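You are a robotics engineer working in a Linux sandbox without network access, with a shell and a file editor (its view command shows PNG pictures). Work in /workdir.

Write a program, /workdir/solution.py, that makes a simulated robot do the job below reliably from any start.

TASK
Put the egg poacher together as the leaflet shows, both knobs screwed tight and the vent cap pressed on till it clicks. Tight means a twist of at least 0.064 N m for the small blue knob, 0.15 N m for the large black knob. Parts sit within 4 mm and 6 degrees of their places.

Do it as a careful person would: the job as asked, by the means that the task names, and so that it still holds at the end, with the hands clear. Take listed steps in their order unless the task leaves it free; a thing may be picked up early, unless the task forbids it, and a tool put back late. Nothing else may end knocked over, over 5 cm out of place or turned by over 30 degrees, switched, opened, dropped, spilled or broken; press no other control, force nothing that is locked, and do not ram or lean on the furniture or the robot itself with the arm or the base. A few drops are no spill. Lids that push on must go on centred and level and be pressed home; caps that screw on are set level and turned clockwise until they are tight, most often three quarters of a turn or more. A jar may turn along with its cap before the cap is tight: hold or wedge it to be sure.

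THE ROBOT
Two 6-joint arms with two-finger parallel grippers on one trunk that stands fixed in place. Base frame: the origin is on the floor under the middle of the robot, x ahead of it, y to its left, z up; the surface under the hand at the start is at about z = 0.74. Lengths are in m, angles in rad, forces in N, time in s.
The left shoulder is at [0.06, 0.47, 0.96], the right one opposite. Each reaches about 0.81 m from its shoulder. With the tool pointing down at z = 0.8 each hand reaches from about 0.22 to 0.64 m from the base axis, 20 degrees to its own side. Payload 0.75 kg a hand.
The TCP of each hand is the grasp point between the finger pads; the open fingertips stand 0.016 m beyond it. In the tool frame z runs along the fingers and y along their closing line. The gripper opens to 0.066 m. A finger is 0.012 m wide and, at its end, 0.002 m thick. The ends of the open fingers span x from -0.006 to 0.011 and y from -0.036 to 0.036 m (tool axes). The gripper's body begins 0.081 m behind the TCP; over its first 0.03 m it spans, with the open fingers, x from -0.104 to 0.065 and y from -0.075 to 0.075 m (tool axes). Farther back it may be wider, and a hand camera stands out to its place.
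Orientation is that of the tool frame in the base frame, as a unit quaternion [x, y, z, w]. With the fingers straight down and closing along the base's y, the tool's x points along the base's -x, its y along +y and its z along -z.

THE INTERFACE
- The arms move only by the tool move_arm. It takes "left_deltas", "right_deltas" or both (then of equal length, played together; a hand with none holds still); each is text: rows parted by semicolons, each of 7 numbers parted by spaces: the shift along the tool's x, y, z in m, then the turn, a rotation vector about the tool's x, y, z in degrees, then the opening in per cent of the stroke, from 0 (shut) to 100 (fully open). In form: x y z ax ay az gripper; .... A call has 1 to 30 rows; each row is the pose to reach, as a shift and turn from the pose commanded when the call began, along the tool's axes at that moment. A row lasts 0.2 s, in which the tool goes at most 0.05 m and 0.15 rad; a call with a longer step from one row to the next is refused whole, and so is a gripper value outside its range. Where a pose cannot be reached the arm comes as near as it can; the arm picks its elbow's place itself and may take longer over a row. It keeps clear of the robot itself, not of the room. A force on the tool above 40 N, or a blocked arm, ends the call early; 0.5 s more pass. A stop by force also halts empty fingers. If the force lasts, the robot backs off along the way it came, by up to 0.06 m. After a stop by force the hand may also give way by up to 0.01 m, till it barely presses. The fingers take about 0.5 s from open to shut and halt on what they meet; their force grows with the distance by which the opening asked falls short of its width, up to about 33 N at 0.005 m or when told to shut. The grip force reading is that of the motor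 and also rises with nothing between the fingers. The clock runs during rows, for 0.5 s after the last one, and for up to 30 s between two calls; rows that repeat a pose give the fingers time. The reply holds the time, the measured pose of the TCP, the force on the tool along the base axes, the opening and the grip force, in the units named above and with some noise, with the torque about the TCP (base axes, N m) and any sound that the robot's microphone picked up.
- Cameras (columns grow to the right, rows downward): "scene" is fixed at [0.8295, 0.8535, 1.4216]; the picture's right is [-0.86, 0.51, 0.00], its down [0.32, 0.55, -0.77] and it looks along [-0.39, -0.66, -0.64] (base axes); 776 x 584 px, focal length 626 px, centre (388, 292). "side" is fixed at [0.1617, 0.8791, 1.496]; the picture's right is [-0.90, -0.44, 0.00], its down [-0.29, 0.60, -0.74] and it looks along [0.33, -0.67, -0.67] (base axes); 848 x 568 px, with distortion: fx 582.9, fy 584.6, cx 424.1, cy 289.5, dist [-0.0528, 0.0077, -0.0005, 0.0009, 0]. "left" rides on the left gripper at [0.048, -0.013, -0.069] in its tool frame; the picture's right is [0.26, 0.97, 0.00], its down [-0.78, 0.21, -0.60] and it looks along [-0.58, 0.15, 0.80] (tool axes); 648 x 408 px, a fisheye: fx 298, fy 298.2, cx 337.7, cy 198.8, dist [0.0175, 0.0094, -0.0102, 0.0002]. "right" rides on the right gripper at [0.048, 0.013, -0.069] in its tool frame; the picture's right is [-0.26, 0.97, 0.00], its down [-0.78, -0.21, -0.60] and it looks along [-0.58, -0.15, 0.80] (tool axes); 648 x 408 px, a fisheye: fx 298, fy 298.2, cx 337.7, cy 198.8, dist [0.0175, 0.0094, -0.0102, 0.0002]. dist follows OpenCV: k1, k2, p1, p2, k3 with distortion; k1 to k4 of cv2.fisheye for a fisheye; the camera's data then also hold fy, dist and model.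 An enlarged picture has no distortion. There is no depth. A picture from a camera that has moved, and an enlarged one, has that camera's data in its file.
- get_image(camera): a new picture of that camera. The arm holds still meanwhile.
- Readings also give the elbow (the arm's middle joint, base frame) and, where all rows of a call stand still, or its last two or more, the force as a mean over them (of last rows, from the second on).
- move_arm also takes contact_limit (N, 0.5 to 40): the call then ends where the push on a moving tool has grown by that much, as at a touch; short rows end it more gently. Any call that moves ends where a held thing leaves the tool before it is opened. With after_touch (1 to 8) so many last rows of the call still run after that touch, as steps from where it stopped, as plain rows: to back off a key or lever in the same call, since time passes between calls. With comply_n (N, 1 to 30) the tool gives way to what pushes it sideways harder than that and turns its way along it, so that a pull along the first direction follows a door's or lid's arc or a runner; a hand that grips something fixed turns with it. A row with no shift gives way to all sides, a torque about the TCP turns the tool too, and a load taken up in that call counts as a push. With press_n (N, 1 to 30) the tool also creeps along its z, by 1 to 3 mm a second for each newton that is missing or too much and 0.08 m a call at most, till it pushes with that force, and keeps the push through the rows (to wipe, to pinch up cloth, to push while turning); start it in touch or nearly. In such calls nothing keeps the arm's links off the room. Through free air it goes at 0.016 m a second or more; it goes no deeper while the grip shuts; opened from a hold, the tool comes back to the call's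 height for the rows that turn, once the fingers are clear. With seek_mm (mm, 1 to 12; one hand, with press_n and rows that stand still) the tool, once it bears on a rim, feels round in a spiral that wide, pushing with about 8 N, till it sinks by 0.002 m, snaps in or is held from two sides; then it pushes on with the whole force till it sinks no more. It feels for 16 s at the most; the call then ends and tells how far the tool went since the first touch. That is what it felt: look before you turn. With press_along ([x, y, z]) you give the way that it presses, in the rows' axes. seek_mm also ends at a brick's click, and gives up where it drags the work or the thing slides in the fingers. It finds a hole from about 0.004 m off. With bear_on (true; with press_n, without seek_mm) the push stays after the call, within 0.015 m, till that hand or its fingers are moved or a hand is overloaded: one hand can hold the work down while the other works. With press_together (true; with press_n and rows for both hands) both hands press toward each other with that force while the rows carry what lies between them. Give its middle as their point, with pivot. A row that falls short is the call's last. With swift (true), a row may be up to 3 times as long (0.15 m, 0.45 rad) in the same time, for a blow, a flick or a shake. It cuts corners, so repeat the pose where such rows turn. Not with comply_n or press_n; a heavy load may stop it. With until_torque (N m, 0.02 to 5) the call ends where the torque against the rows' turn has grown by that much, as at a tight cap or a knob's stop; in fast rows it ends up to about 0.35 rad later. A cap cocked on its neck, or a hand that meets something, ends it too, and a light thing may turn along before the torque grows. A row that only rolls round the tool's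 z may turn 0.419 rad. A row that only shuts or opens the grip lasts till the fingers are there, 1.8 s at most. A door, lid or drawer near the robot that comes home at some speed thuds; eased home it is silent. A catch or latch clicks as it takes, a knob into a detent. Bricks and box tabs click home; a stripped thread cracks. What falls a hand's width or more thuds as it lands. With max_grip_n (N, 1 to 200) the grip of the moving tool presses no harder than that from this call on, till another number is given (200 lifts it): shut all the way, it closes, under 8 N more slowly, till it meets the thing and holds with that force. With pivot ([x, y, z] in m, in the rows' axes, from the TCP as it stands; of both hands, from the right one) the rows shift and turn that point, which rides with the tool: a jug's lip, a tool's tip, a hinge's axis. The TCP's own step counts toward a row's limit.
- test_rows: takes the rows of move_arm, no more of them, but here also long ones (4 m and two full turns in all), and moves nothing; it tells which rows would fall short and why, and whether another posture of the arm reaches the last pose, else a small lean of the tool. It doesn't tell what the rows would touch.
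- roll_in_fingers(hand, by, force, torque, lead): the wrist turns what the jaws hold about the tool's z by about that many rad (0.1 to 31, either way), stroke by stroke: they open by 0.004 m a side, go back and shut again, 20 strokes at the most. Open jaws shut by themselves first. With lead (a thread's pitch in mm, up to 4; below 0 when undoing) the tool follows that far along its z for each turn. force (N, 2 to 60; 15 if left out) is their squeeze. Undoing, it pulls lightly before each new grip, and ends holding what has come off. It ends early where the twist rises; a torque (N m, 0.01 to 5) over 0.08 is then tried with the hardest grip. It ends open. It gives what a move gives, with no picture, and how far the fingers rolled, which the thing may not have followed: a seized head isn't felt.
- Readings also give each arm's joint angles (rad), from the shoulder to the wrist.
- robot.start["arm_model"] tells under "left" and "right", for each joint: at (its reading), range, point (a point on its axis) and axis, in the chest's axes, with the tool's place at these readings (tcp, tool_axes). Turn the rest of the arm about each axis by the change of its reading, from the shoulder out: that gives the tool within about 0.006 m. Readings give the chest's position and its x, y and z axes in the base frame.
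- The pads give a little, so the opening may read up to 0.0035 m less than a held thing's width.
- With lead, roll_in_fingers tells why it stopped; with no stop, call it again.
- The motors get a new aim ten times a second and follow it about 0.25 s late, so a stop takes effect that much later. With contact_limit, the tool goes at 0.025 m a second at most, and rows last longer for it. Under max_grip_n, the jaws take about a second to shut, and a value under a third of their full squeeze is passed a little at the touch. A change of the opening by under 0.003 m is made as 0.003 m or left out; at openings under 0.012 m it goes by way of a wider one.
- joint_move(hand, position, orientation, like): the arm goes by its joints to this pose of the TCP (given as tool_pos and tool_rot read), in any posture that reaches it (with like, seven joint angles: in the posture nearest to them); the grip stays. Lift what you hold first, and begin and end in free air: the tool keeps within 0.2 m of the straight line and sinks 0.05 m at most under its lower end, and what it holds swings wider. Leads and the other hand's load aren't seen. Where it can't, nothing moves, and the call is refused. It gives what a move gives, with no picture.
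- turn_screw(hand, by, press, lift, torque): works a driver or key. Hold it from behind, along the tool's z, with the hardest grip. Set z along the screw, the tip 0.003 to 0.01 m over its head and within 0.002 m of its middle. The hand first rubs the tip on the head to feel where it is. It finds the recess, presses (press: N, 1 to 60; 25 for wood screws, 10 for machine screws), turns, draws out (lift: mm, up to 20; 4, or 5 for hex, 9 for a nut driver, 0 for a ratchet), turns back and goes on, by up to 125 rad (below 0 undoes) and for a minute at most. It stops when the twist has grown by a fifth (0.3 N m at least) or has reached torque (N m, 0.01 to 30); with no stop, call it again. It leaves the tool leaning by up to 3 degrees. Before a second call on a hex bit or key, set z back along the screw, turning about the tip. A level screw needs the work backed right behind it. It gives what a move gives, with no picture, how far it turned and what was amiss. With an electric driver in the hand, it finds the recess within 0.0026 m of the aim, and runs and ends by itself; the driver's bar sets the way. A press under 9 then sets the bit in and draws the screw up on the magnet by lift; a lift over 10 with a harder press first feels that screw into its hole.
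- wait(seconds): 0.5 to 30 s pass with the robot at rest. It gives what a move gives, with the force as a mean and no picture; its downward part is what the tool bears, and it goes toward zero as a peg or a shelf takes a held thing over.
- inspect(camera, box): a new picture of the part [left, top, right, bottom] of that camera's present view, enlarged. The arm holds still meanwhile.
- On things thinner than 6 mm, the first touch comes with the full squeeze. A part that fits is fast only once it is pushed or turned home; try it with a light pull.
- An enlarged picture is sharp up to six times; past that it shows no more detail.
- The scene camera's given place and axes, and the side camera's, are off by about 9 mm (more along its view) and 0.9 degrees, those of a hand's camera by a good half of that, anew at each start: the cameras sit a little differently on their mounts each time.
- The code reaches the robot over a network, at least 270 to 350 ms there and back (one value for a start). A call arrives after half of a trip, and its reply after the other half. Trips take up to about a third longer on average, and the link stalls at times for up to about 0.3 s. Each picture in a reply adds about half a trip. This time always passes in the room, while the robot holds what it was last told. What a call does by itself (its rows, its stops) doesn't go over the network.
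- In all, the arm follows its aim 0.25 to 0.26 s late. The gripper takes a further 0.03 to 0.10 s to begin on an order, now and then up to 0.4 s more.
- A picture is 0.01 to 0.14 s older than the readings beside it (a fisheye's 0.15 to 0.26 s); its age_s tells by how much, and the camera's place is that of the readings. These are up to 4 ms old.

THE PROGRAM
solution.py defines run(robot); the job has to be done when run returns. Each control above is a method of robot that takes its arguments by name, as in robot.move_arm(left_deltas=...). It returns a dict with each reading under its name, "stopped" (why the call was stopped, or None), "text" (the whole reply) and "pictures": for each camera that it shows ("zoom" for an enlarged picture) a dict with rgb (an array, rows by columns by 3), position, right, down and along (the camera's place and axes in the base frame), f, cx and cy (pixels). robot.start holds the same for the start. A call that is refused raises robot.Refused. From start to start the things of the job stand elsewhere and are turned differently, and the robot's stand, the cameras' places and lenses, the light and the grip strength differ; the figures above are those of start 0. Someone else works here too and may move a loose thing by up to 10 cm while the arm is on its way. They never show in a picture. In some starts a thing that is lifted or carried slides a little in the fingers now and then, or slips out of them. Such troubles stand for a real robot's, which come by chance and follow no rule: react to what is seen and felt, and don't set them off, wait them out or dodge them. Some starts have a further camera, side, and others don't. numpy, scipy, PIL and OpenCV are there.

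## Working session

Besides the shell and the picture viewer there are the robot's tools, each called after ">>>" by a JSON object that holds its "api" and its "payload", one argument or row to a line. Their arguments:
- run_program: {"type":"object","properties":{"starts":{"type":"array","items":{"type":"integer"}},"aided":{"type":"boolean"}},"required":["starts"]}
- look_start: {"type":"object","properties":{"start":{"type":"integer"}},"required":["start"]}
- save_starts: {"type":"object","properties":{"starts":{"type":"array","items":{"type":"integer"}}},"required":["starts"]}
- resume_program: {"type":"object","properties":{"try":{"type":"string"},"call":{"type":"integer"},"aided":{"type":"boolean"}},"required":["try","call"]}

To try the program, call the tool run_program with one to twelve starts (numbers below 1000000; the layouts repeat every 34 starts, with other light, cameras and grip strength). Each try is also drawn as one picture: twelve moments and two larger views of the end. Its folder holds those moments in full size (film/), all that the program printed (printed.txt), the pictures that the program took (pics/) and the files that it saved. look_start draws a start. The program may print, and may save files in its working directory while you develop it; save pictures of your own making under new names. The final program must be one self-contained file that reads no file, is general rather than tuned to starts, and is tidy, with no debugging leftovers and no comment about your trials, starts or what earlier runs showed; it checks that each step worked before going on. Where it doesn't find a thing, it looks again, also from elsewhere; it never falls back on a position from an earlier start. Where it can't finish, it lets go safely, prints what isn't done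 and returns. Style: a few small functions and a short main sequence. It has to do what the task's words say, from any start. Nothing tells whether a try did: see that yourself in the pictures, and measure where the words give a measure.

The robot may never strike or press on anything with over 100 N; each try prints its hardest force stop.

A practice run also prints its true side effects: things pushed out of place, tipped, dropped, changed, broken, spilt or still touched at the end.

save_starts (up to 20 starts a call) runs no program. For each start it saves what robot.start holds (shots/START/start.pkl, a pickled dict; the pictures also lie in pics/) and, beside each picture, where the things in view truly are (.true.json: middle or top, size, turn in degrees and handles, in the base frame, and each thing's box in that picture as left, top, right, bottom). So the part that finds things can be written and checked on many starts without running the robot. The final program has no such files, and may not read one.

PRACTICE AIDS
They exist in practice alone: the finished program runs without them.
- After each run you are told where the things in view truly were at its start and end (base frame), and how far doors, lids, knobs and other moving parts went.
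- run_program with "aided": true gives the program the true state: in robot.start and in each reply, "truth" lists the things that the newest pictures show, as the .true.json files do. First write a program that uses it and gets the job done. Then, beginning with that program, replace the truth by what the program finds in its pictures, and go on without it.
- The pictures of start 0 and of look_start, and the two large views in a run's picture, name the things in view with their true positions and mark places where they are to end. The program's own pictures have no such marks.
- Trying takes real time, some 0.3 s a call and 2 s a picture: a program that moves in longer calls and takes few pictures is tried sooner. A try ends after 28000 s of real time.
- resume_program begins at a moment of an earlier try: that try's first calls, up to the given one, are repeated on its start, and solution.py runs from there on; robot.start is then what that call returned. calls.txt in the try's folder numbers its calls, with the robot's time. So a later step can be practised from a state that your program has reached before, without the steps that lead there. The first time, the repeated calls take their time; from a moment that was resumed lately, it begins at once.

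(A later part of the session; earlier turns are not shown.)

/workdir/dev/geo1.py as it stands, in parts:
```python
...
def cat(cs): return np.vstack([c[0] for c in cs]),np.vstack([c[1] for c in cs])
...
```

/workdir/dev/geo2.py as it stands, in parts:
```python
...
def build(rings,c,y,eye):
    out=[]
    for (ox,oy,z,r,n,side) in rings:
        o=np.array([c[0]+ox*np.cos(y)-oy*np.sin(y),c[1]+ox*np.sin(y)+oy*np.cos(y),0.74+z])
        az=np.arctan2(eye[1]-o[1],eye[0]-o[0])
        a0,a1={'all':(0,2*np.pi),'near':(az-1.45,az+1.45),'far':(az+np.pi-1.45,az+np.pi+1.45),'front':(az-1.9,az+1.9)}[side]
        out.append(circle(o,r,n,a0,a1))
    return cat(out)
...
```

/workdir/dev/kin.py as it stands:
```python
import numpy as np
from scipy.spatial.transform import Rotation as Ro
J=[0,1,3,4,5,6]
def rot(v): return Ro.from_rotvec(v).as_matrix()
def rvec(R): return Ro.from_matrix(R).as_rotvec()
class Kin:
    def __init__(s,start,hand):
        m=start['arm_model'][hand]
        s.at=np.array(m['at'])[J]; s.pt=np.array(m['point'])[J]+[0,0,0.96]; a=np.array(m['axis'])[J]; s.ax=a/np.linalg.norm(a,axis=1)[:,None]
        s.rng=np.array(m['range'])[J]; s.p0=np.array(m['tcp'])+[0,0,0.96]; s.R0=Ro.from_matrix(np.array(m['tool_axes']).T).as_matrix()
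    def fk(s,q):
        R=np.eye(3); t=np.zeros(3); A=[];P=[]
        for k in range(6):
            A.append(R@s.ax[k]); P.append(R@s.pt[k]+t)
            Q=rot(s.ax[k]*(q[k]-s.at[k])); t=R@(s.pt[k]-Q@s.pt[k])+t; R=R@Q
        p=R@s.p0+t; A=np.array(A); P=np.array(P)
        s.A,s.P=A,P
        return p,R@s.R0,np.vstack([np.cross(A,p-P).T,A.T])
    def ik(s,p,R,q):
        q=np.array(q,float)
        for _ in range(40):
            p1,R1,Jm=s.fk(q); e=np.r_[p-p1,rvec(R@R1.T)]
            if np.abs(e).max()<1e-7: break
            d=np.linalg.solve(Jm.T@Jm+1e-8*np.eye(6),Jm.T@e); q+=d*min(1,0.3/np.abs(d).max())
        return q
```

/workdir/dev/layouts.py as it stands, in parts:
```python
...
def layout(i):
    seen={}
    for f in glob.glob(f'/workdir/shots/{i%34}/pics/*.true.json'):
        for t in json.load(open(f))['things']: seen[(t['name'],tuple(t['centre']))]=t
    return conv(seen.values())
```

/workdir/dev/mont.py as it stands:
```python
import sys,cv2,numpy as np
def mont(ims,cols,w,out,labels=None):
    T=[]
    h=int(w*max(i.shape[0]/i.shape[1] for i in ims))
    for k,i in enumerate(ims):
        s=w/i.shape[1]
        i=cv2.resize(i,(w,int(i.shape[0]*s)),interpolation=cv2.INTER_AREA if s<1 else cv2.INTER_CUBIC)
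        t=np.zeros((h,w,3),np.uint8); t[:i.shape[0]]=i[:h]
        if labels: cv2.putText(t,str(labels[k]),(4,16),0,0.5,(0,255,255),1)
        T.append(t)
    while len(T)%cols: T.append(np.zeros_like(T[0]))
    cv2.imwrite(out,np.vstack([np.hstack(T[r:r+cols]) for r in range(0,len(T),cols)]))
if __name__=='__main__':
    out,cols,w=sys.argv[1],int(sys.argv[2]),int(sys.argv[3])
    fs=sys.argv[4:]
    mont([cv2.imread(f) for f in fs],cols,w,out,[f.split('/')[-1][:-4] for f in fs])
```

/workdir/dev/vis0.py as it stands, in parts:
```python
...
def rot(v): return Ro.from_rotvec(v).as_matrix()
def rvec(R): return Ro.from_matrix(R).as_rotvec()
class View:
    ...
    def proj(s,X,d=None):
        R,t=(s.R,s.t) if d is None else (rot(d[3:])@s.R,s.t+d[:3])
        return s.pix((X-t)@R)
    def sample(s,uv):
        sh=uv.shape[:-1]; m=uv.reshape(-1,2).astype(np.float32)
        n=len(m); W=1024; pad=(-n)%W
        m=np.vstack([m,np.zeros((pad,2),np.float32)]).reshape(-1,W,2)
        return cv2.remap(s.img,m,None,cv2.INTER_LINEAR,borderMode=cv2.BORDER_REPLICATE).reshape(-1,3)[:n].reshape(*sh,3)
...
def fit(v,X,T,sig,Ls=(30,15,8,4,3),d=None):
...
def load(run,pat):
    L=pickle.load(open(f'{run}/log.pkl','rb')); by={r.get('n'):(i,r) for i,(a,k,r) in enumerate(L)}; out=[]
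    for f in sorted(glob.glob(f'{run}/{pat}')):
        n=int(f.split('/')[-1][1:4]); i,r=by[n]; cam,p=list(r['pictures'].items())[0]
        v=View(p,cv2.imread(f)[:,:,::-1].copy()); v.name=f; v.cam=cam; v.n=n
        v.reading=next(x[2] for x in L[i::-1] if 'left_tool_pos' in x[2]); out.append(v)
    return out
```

View /tmp/a.png

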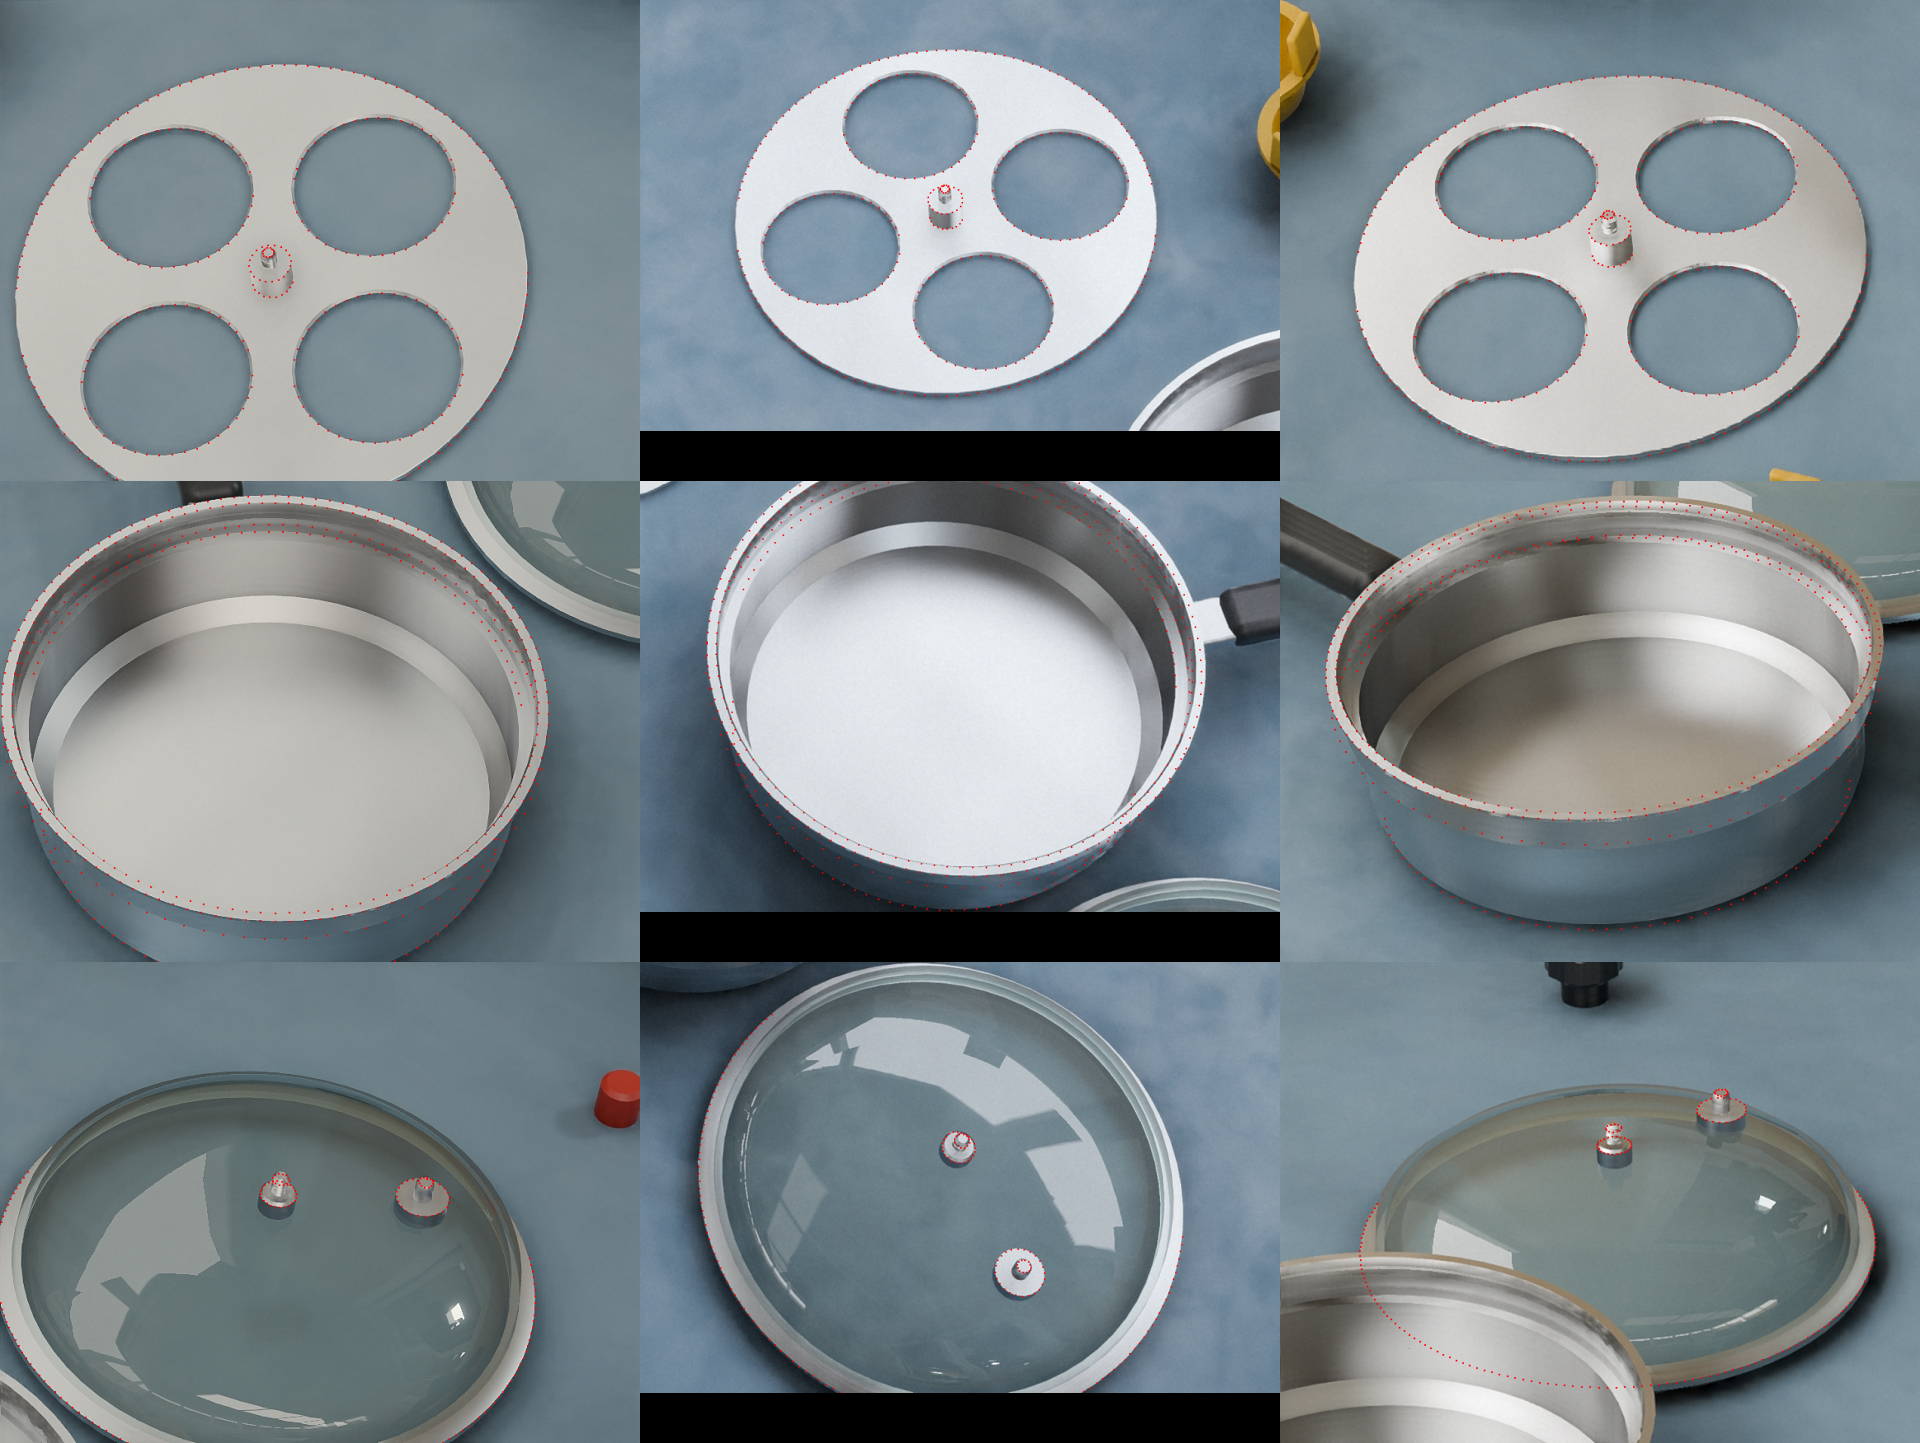

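```bash
cd /workdir
cat > dev/err1.py <<'E'
import sys; sys.path.insert(0,'/workdir/dev')
from vis0 import *; from layouts import *; from mont import mont
from geo2 import build,cat
from kin import Kin,J
np.set_printoptions(precision=1,suppress=True,linewidth=200)
H=[(.056*np.cos(a),.056*np.sin(a)) for a in np.radians([45,135,225,315])]
M=dict(carrier=[(0,0,.0025,.098,100,'all')]+[(x,y,.0025,.032,20,'near') for x,y in H]+[(x,y,0.001,.032,20,'far') for x,y in H],
 pan=[(0,0,.062,.104,120,'all')], lid=[(0,0,.0105,.104,120,'all'),(0,0,.054,.007,16,'all'),(.056,0,.0485,.01,20,'all')],
 cup=[(0,0,.029,.035,30,'all')],collar=[(0,0,.008,.025,12,'far'),(0,0,0,.025,12,'near')],black=[(0,0,.027,.0175,10,'far')],blue=[(0,0,.019,.0115,8,'far')],cap=[(0,0,.015,.009,8,'far'),(0,0,0,.009,8,'near')])
def score(v,X,T,d,w=2):
    u=v.proj(X,d); t=v.proj(X+1e-4*T,d)-u; t/=np.linalg.norm(t,axis=1)[:,None]; n=np.stack([-t[:,1],t[:,0]],1)
    a,b=v.sample(u+w*n),v.sample(u-w*n); ok=(np.minimum(a.max(1),b.max(1))>50)&(u>2).all(1)&(u<[645,405]).all(1)
    return (np.minimum(np.linalg.norm(a-b,axis=1),50)*ok).sum()
def solve(v,lay):
    X,T=cat([build(M[n],c,y,v.t) for n,c,y in lay if n in M]); C=(X-v.t)@v.R; k=C[:,2]>0.3*np.linalg.norm(C,axis=1); X,T=X[k],T[k]
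    v.dark=45; cand=[]
    for a in np.radians(np.arange(-7,7.1,1)):
        for b in np.radians(np.arange(-7,7.1,1)):
            for c in np.radians([-3,0,3]):
                d=np.r_[0,0,0,v.R@[a,b,c]]; cand.append((score(v,X,T,d,4),d))
    cand.sort(key=lambda x:-x[0]); best=None
    for s,d in cand[:6]:
        d,n,m=fit(v,X,T,np.array([.02,.02,.02,.08,.08,.08]),(14,8,5,3,2),d)
        if best is None or n>best[1]: best=(d,n,m,np.sqrt(np.diag(np.linalg.inv(v.H))))
    return best,X
if __name__=='__main__':
  out=[];ims=[]
  for run,s in (('005_start0',0),('006_start8',8),('006_start13',13),('006_start24',24),('006_start2',2)):
    lay=layout(s)
    for v in load('runs/'+run,'i*.png'):
        (d,n,m,sd),X=solve(v,lay); h=v.cam; r=v.reading
        tcp=np.array(r[h+'_tool_pos']); dt=d[:3]+(rot(d[3:])-np.eye(3))@(tcp-v.t); q=np.array(r[h+'_joint angles'])[J]
        if n>70 and sd[3:].max()<0.006:
            print(s,h,v.n,'q',np.round(q,1),'dcam',d[:3]*1000,'dtcp',dt*1000,'rot',np.degrees(d[3:]),n,round(m,2))
            out.append(dict(s=s,run=run,h=h,n=v.n,q=q,d=d,t=v.t,R=v.R,tcp=tcp,sd=sd,H=v.H))
  pickle.dump(out,open('dev/err1.pkl','wb'))
E
time python3 dev/err1.py > /tmp/e.txt; wc -l /tmp/e.txt; grep -E "^(0|24) " /tmp/e.txt
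```

```text
108 /tmp/e.txt
0 left 3 q [0.7 0.2 1.6 0.  1.4 0.7] dcam [-0.8 -6.4 -1. ] dtcp [ 2.3 -6.3  1.3] rot [ 1.4 -2.3 -1.8] 458 0.19
0 left 5 q [ 0.7  0.2  1.6 -0.   1.4  0.7] dcam [-0.7 -6.5 -0.9] dtcp [ 2.4 -6.3  1.4] rot [ 1.4 -2.3 -1.8] 451 0.18
0 left 7 q [0.7 0.2 1.6 0.  1.4 0.7] dcam [-0.9 -6.9 -0.7] dtcp [ 2.2 -6.6  1.6] rot [ 1.4 -2.3 -1.8] 431 0.2
0 left 9 q [0.7 0.2 1.6 0.  1.4 0.7] dcam [ 0.4 -7.  -0.4] dtcp [ 3.2 -6.8  1.6] rot [ 1.4 -2.1 -1.8] 395 0.24
0 left 11 q [0.7 0.2 1.6 0.  1.4 0.7] dcam [-1.  -6.3 -0.7] dtcp [ 2.1 -6.1  1.5] rot [ 1.4 -2.3 -1.8] 455 0.18
0 left 13 q [0.4 0.4 1.3 0.  1.4 0.4] dcam [-2.3 -6.5 -1.7] dtcp [ 0.6 -5.6  0.6] rot [ 2.2 -2.1 -2. ] 333 0.18
0 left 15 q [0.4 0.6 1.3 0.  1.2 0.4] dcam [-0.6 -6.7 -0.9] dtcp [ 1.7 -6.3  0.9] rot [ 1.9 -1.6 -2.3] 233 0.2
0 left 17 q [0.4 0.7 1.4 0.  1.1 0.4] dcam [-1.  -7.1 -1.4] dtcp [ 1.4 -7.   0.3] rot [ 1.9 -1.6 -2.5] 190 0.17
0 left 19 q [ 0.4  0.7  1.4  0.   1.1 -0.7] dcam [-2.9 -6.7  0. ] dtcp [-2.2 -5.7 -0.1] rot [ 2.  -1.8 -2.5] 199 0.22
0 left 21 q [ 0.4  0.7  1.4  0.   1.1 -1.7] dcam [-2.7 -4.9  2.1] dtcp [-2.7 -2.   0.2] rot [ 1.8 -1.7 -2.6] 246 0.23
0 left 23 q [ 0.4  0.7  1.4  0.   1.1 -3.1] dcam [-1.9 -3.7  2. ] dtcp [0.5 0.6 0.4] rot [ 1.8 -1.9 -2.5] 217 0.21
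0 left 25 q [ 0.4  0.7  1.4 -0.   1.1 -3.1] dcam [-1.9 -3.7  1.7] dtcp [0.5 0.5 0.2] rot [ 1.7 -1.8 -2.5] 220 0.22
0 left 27 q [ 0.4  0.7  1.4 -0.   1.1 -3.1] dcam [-1.5 -3.6  1.8] dtcp [0.9 0.6 0.3] rot [ 1.7 -1.8 -2.4] 226 0.21
0 left 29 q [ 0.6  1.   0.5 -0.   1.6 -1.8] dcam [-5.  -2.8  3.3] dtcp [-2.9 -0.9  1.5] rot [ 1.1 -2.4 -1.2] 208 0.28
0 left 31 q [ 0.9  1.1  0.3 -0.   1.8 -2.9] dcam [-4.1 -4.3  1.8] dtcp [-0.5 -2.4  0. ] rot [ 0.9 -2.7 -1.1] 224 0.14
0 left 33 q [ 1.   0.6  1.2 -0.   1.4 -3.1] dcam [-2.7 -5.3  3.2] dtcp [ 1.4 -3.7  1.8] rot [ 0.3 -2.5 -2. ] 226 0.13
0 left 35 q [ 1.   0.6  1.2 -0.   1.3 -3.1] dcam [-2.4 -5.2  2.4] dtcp [ 1.8 -3.6  1. ] rot [ 0.3 -2.5 -2. ] 208 0.13
0 left 43 q [ 1.2 -0.2  2.4 -0.   0.9 -0.2] dcam [-3.4 -6.6  1.6] dtcp [-3.5 -8.2  2.7] rot [-0.5 -2.  -3.1] 360 0.2
0 left 45 q [ 0.5 -0.5  2.6 -0.   1.1 -1.5] dcam [-0.9 -1.9  4.6] dtcp [-0.7  0.4  3.1] rot [ 1.7 -1.9 -2.6] 386 0.16
0 left 47 q [ 0.3  0.1  2.2 -0.   0.8 -1.7] dcam [-1.2 -3.4  1.8] dtcp [-2.1 -1.2  0.4] rot [ 1.4 -1.4 -3.3] 269 0.2
0 left 49 q [ 0.4  1.   0.2 -0.   1.9 -1.6] dcam [-5.6 -6.2  3. ] dtcp [-3.6 -3.7  1.1] rot [ 2.  -2.1 -0.7] 490 0.3
0 right 51 q [0.5 0.5 1.1 0.  1.5 0.5] dcam [  1.1  -9.1 -12.1] dtcp [ -4.5   4.2 -16.5] rot [9.9 4.5 1.1] 151 0.55
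0 right 53 q [0.5 0.7 1.1 0.  1.3 0.5] dcam [10.8 -5.3  4.5] dtcp [11.  -2.   4.2] rot [0.9 0.2 2.6] 101 0.39
0 right 55 q [ 0.5  0.7  1.2  0.   1.2 -0. ] dcam [-2.3 -0.4 -7.3] dtcp [-0.8  3.5 -5.3] rot [ 0.3 -2.3  4.2] 91 0.47
0 right 57 q [ 0.5  0.7  1.2  0.   1.2 -1.1] dcam [ 3.4  5.1 -4.3] dtcp [ 2.3  3.6 -5.5] rot [-1.8 -1.3  3.3] 293 0.49
0 right 59 q [0.5 0.7 1.2 0.  1.2 1.4] dcam [-0.3  0.2  1.3] dtcp [ 3.6 -1.5  3.7] rot [-2.1 -2.1  1.9] 85 0.35
0 right 61 q [ 0.3 -0.2  2.3  0.   1.  -0.2] dcam [11.6  4.3 -9.7] dtcp [12.2  5.5 -9.1] rot [-1.7 -1.3  3.8] 243 0.27
0 right 63 q [ 0.3  0.1  2.5  0.   0.5 -0.2] dcam [ 1.3  4.6 -2.4] dtcp [ 3.4  6.5 -0.5] rot [-0.5 -2.4  2.8] 159 0.46
0 right 65 q [ 0.   0.7  1.3  0.   1.1 -0.7] dcam [ 3.6 -3.5  1. ] dtcp [-0.9  7.   2.5] rot [6.  1.9 4.6] 93 0.4
0 right 67 q [ 0.   0.7  1.3  0.   1.3 -1.7] dcam [ 5.6 -6.5 -7.8] dtcp [ 1.2 -3.3 -5.4] rot [2.7 2.  2.2] 286 0.56
0 right 69 q [ 0.2  1.1  0.3  0.   1.7 -1.2] dcam [ 4.3  1.5 -1. ] dtcp [ 4.8  0.1 -1.7] rot [-2.  -2.   2.4] 349 0.32
0 right 71 q [ 0.2  1.1  0.3  0.   1.7 -1.1] dcam [10.2  0.8  1.6] dtcp [ 9.9 -0.8  0.5] rot [-2.5 -1.5  2.8] 257 0.31
0 right 73 q [ 0.2  0.7  0.7  0.   1.7 -1.1] dcam [0.3 1.2 2.1] dtcp [ 0.9 -0.6  1.2] rot [-2.3 -1.9  2.4] 391 0.32
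0 right 75 q [ 0.4 -0.4  2.1  0.   1.4 -1.2] dcam [ 3.4 12.  -8.1] dtcp [ 2.8 10.6 -9.2] rot [-1.6 -1.6  2.9] 531 0.3
0 right 77 q [ 0.4 -0.3  2.3  0.   1.1 -1.2] dcam [-12.2   4.4   3.5] dtcp [-12.6   2.5   2. ] rot [-2.  -1.4  2.4] 421 0.3
0 right 79 q [ 0.4 -0.3  2.3  0.   1.1 -2.4] dcam [-6.9 -7.3 -8.2] dtcp [-7.3  2.1 -3.3] rot [ 8.1  0.3 -0. ] 189 0.58
0 right 81 q [ 0.4 -0.3  2.3  0.   1.1  0. ] dcam [ 10.8   3.9 -11.6] dtcp [ 12.5   4.7 -10.3] rot [-1.8 -1.8  3.5] 297 0.24
0 right 83 q [-0.4 -0.4  2.3  0.   1.3 -1.3] dcam [ 8.4  6.9 -8.4] dtcp [ 6.8  6.5 -9.5] rot [-2.1 -0.2  3.3] 524 0.31
0 right 85 q [-0.6  0.8  0.3  0.   2.  -1.5] dcam [  7.5 -14.   10.4] dtcp [ -8.7 -10.9   5.3] rot [-0.1  9.2  6. ] 140 0.46
0 right 87 q [-0.6  0.8  0.3  0.   2.  -1.5] dcam [ 17.6 -15.8 -13.3] dtcp [ 15.7 -27.8 -18.8] rot [-7.5  3.  -3.9] 157 0.63
0 right 93 q [-0.6  0.8  0.3  0.   2.  -1.5] dcam [  9.4  -2.9 -12.4] dtcp [ -3.7   1.6 -16.4] rot [0.4 7.2 7.1] 161 0.49
24 left 20 q [ 0.5  0.4  1.4 -0.   1.3  0.5] dcam [ 2.3  2.6 -5.7] dtcp [ 6.6  1.2 -2.9] rot [ 0.1 -3.3 -1.8] 314 0.21
24 left 22 q [ 0.5  0.6  1.4 -0.   1.1 -0.2] dcam [ 5.8 -4.2 -5. ] dtcp [ 8.5 -5.5 -2.9] rot [ 0.4 -2.9 -2.2] 261 0.18
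24 left 24 q [ 0.5  0.7  1.3 -0.   1.2 -1.6] dcam [ 1.4  1.1 -5.5] dtcp [ 1.8 -4.4 -1.6] rot [-5.  -1.7 -2. ] 240 0.54
24 left 26 q [ 0.6  0.7  1.2 -0.   1.3  1.6] dcam [-8.9  4.7 -4.2] dtcp [-2.7  4.4 -3.3] rot [ 0.2 -3.6 -2.1] 259 0.26
24 left 28 q [ 0.5  0.8  1.3 -0.   1.1  0.5] dcam [ 2.5  2.2 -5.4] dtcp [ 6.6  0.3 -2.8] rot [ 0.1 -3.1 -2.3] 184 0.21
24 left 30 q [ 0.3  0.1  2.3 -0.   0.8 -0.5] dcam [ 8.1 -3.1 -4.5] dtcp [ 9.6 -4.5 -3.1] rot [ 0.5 -2.5 -2.9] 459 0.21
24 left 32 q [ 0.9  0.3  1.9 -0.   1.   0.5] dcam [ 4.4 -2.1 -6.3] dtcp [ 7.5 -5.5 -3.7] rot [-1.  -2.8 -2.5] 367 0.28
24 left 34 q [ 0.8  0.5  1.8 -0.   0.8  0.5] dcam [ 3.6 -1.9 -5.8] dtcp [ 6.5 -5.5 -3.4] rot [-1.  -2.6 -2.7] 229 0.2
24 left 43 q [0.8 0.6 1.8 0.  0.9 0.5] dcam [ 2.7 -0.7 -6.5] dtcp [ 5.9 -4.3 -4.6] rot [-1.2 -2.4 -2.8] 170 0.18
24 left 60 q [ 0.8  0.5  1.8 -0.1  0.8  0.4] dcam [ 3.5 -2.  -5.1] dtcp [ 6.2 -5.8 -2.4] rot [-1.  -2.7 -2.9] 277 0.22
24 left 69 q [0.8 0.6 1.8 0.  0.9 0.5] dcam [ 2.9 -0.8 -7. ] dtcp [ 6.1 -4.4 -5. ] rot [-1.1 -2.5 -2.8] 163 0.16
24 right 72 q [0.6 0.2 1.7 0.  1.3 0.6] dcam [ 4.5 -3.8 -6.8] dtcp [ 6.6 -4.9 -5.1] rot [ 0.7 -2.1 -2.2] 234 0.25
24 right 74 q [ 0.5  0.4  1.8  0.   1.  -0.2] dcam [ 1.7  0.5 -1.3] dtcp [ 5.3 -1.8  0.5] rot [-0.4 -2.3 -2.2] 211 0.35
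24 right 76 q [ 0.5  0.4  1.6  0.   1.1 -1.6] dcam [-0.1  6.   2.3] dtcp [6.3 8.  2.9] rot [ 1.1 -1.9 -4.6] 233 0.6
24 right 78 q [0.6 0.4 1.6 0.  1.1 1.6] dcam [-2.6 -3.5 -2.5] dtcp [-2.2 -3.4 -2.5] rot [ 0.4 -1.6 -1.9] 125 0.29
24 right 80 q [0.5 0.5 1.7 0.  1.  0.2] dcam [-3.1 -2.9 -2.9] dtcp [-0.   3.   0.3] rot [ 1.7 -3.2  4.3] 140 0.5
24 right 82 q [ 0.7 -0.1  2.5 -0.7  0.3  1. ] dcam [ 6.1  5.2 -0.5] dtcp [6.6 5.8 0.8] rot [ 2.2 -0.5 -0.6] 187 0.2
24 right 84 q [0.8 0.8 0.7 0.  1.6 0.1] dcam [ 6.1  5.1 -2.8] dtcp [ 9.2  3.  -1.4] rot [-0.1 -1.8 -2.5] 204 0.36
real	0m56.062s
user	0m55.070s
sys	0m0.281s
```

```bash
cd /workdir; cat > dev/err2.py <<'E'
import sys; sys.path.insert(0,'/workdir/dev')
from vis0 import *; from kin import Kin,J
np.set_printoptions(precision=1,suppress=True,linewidth=200)
D=pickle.load(open('dev/err1.pkl','rb'))
def torque(K,q):
    p,R,_=K.fk(q); P,A=K.P,K.A; g=np.array([0,0,-9.8])
    ms=[(1,.8,(P[1]+P[2])/2),(2,.7,(P[2]+P[4])/2),(4,.9,P[4]*.6+p*.4)]
    return np.array([sum(A[j]@np.cross(c-P[j],m*g) for k,m,c in ms if k>=j) for j in range(6)])
for s in (0,8,13,24,2):
  for h in ('left',):
    O=[o for o in D if o['s']==s and o['h']==h]
    K=Kin(pickle.load(open(f'shots/{s}/start.pkl','rb')),h)
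    for o in O: o['tau']=torque(K,o['q'])
    def pred(x,o):
        q=o['q']; p0,R0,_=K.fk(q); dq=x[:6].copy(); dq[[1,2,4]]+=x[12:15]*o['tau'][[1,2,4]]
        p1,R1,_=K.fk(q+dq)
        tc=R0.T@(o['t']-p0)+x[6:9]
        return np.r_[p1+R1@tc-o['t'],rvec(R1@rot(x[9:12])@R0.T)]
    for comp in (1e-6,0.01):
        sig=np.r_[[.05]*6,[.004]*3,[.007]*3,[comp]*3]
        def res(x):
            out=[x/sig]
            for o in O:
                C=np.linalg.inv(o['H'])*4+np.diag(np.r_[[.0006]*3,[.002]*3]**2)
                r=np.linalg.solve(np.linalg.cholesky(C),pred(x,o)-o['d']); n=np.linalg.norm(r)
                out.append(r*np.sqrt(np.log1p(n*n/9)*9)/(n+1e-9))
            return np.concatenate(out)
        sol=least_squares(res,np.zeros(15),x_scale=sig); x=sol.x
        E=np.array([pred(x,o)-o['d'] for o in O])
        print(s,h,len(O),'cost %.1f'%sol.cost,'dq deg',np.degrees(x[:6]),'mount',x[6:9]*1000,np.degrees(x[9:12]),'comp mrad/Nm',x[12:]*1000,'med res',np.median(np.abs(E[:,:3]),0)*1000,np.round(np.median(np.abs(np.degrees(E[:,3:])),0)*10))
    if s==0:
        for o,e in zip(O,E): print('   ',o['n'],e[:3]*1000,np.degrees(e[3:]),o['tau'])
E
python3 dev/err2.py
```

```text
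0 left 21 cost 55.1 dq deg [ 1.3  0.1  0.4 -2.5 -1.4 -0.1] mount [-0.8 -3.7 -3.5] [-0.1  0.1  0.1] comp mrad/Nm [ 0. -0.  0.] med res [0.6 0.7 0.6] [1. 1. 1.]
0 left 21 cost 51.3 dq deg [ 1.3 -0.2  1.  -2.5 -1.2 -0.1] mount [-0.8 -3.7 -2.2] [-0.1  0.1  0.1] comp mrad/Nm [ 0.6 -3.4  0.4] med res [0.5 0.7 0.3] [1. 1. 1.]
    3 [ 0.4  0.4 -0. ] [-0.  0.  0.] [ 0.   5.7  3.6  0.  -0.   0. ]
    5 [ 0.3  0.5 -0.1] [-0.  0.  0.] [ 0.   5.7  3.6  0.  -0.   0. ]
    7 [ 0.5  0.8 -0.3] [-0.1  0.  -0. ] [ 0.   5.7  3.6 -0.  -0.   0. ]
    9 [-0.8  0.9 -0.6] [-0.1 -0.2  0. ] [ 0.   5.7  3.6 -0.  -0.   0. ]
    11 [ 0.6  0.3 -0.3] [-0.  0.  0.] [ 0.   5.7  3.6 -0.  -0.   0. ]
    13 [ 2.4 -1.   0.6] [-0.1  0.4  0.1] [ 0.   7.2  3.6 -0.  -0.   0. ]
    15 [-0.  -1.1 -0.3] [ 0. -0. -0.] [ 0.   7.7  3.4 -0.   0.   0. ]
    17 [-0.3 -0.6  0.2] [-0.1  0.1 -0.1] [ 0.   7.9  3.2 -0.   0.   0. ]
    19 [ 0.3 -0.1  0.5] [-0.1  0.2 -0.2] [ 0.   7.8  3.2 -0.  -0.   0. ]
    21 [ 0.  -0.4  0.3] [-0.  -0.1  0. ] [ 0.   7.8  3.3 -0.  -0.   0. ]
    23 [ 1.2 -0.5 -0.1] [-0.2  0.2 -0.1] [ 0.   7.8  3.3 -0.  -0.   0. ]
    25 [ 1.1 -0.6  0.3] [-0.1  0.1 -0.1] [ 0.   7.8  3.3  0.  -0.   0. ]
    27 [ 0.7 -0.7  0.2] [-0.1  0.1 -0.1] [ 0.   7.8  3.3  0.  -0.   0. ]
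    29 [ 0.5 -2.9 -0.9] [ 0.5  0.1 -0.2] [0.  9.3 3.7 0.  0.  0. ]
    31 [1.3 0.3 0.2] [-0.   0.2  0.1] [ 0.   9.4  3.6  0.  -0.   0. ]
    33 [ 0.2  2.  -0.9] [ 0.2  0.  -0.1] [ 0.   8.   3.6  0.  -0.   0. ]
    35 [-0.   2.   0.1] [ 0.1  0.1 -0.1] [ 0.   7.8  3.5  0.  -0.   0. ]
    43 [ 1.5  5.5 -1.3] [ 0.4 -0.2 -0. ] [ 0.   2.9  2.8  0.  -0.   0. ]
    45 [ 1.   2.8 -1.7] [-0.1 -0.2  0. ] [0.  1.3 3.3 0.  0.  0. ]
    47 [-0.5  0.7  0.7] [ 0.1 -0.   0.1] [0.  4.6 2.7 0.  0.  0. ]
    49 [ 1.7 -0.7 -0.9] [-0.1  0.2  0.1] [0.  8.9 3.4 0.  0.  0. ]
8 left 11 cost 115.3 dq deg [ 0.5 -0.8  0.7 -0.5 -0.6 -1.2] mount [ 0.3 -1.7 -1.8] [-0.3 -0.2  0. ] comp mrad/Nm [ 0. -0. -0.] med res [0.7 0.5 0.4] [3. 1. 1.]
8 left 11 cost 114.0 dq deg [ 0.5 -1.4  1.6 -0.5 -0.4 -1.3] mount [ 0.3 -1.6 -0.2] [-0.3 -0.2  0. ] comp mrad/Nm [ 1.  -5.5 -0.3] med res [0.7 0.5 0.3] [3. 1. 1.]
13 left 9 cost 8.2 dq deg [ 0.6 -0.2 -0.2 -0.8 -0.4 -1. ] mount [ 3.7  2.3 -2.7] [ 0.4  0.1 -0. ] comp mrad/Nm [0. 0. 0.] med res [0.3 0.3 0.3] [1. 1. 0.]
13 left 9 cost 8.0 dq deg [ 0.6 -0.4 -0.3 -0.8 -0.3 -1. ] mount [ 3.7  2.2 -1.9] [ 0.4  0.1 -0. ] comp mrad/Nm [0.3 0.3 1.8] med res [0.3 0.3 0.2] [1. 1. 0.]
24 left 11 cost 64.0 dq deg [ 1.1 -0.5  0.7 -2.1 -2.6 -0.2] mount [-3.3  3.1  4.5] [ 0.3  0.  -0. ] comp mrad/Nm [ 0.  0. -0.] med res [0.4 1.4 0.2] [1. 1. 1.]
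24 left 11 cost 63.6 dq deg [ 1.1 -0.8  0.6 -2.1 -2.5 -0.1] mount [-3.5  3.3  5.5] [ 0.3  0.  -0. ] comp mrad/Nm [ 0.5  0.8 -1.8] med res [0.4 1.4 0.3] [1. 1. 1.]
2 left 11 cost 119.1 dq deg [-0.2 -0.8  0.7  1.6 -0.7  4.2] mount [ 6.7 -3.2 -1.8] [ 0.8  0.3 -0.1] comp mrad/Nm [ 0.  0. -0.] med res [0.7 0.9 0.7] [1. 1. 1.]
2 left 11 cost 117.1 dq deg [-0.3 -1.2  0.1  1.6 -0.6  4.2] mount [ 6.7 -3.4 -0.6] [ 0.8  0.3 -0.1] comp mrad/Nm [ 0.5  3.3 -0.7] med res [0.6 1.  0.8] [1. 1. 1.]
```

```bash
cd /workdir
python3 - <<'E'
import sys; sys.path.insert(0,'/workdir/dev')
from vis0 import *
from mont import mont
V=load('runs/005_start0','i*.png'); I=[]
for n in (3,7):
    v=[x for x in V if x.n==n][0]; print(n,v.reading['left_opening'])
    im=(255*(v.rgb[90:330,130:560,::-1]/255.)**0.5).astype(np.uint8); im=cv2.resize(im,None,fx=4,fy=4,interpolation=cv2.INTER_CUBIC)
    for x in range(150,560,50): cv2.putText(im,str(x),((x-130)*4,14),0,.45,(0,0,255)); im[0:6,(x-130)*4]=255
    for y in range(100,330,50): cv2.putText(im,str(y),(8,(y-90)*4+5),0,.45,(0,0,255)); im[(y-90)*4,0:6]=255
    I.append(im)
cv2.imwrite('/tmp/a.png',np.vstack(I))
for v in V:
    if v.n<12 or v.n>85: print(v.n,v.cam,v.reading[v.cam+'_opening'],v.reading[v.cam+'_grip_force'])
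E
```

```text
3 0.066
7 0.026
3 left 0.066 0.1
5 left 0.0461 0.0
7 left 0.026 0.0
9 left 0.0 25.8
11 left 0.066 0.0
87 right 0.0461 0.1
89 right 0.026 0.2
91 right 0.0 25.6
93 right 0.066 0.0
```

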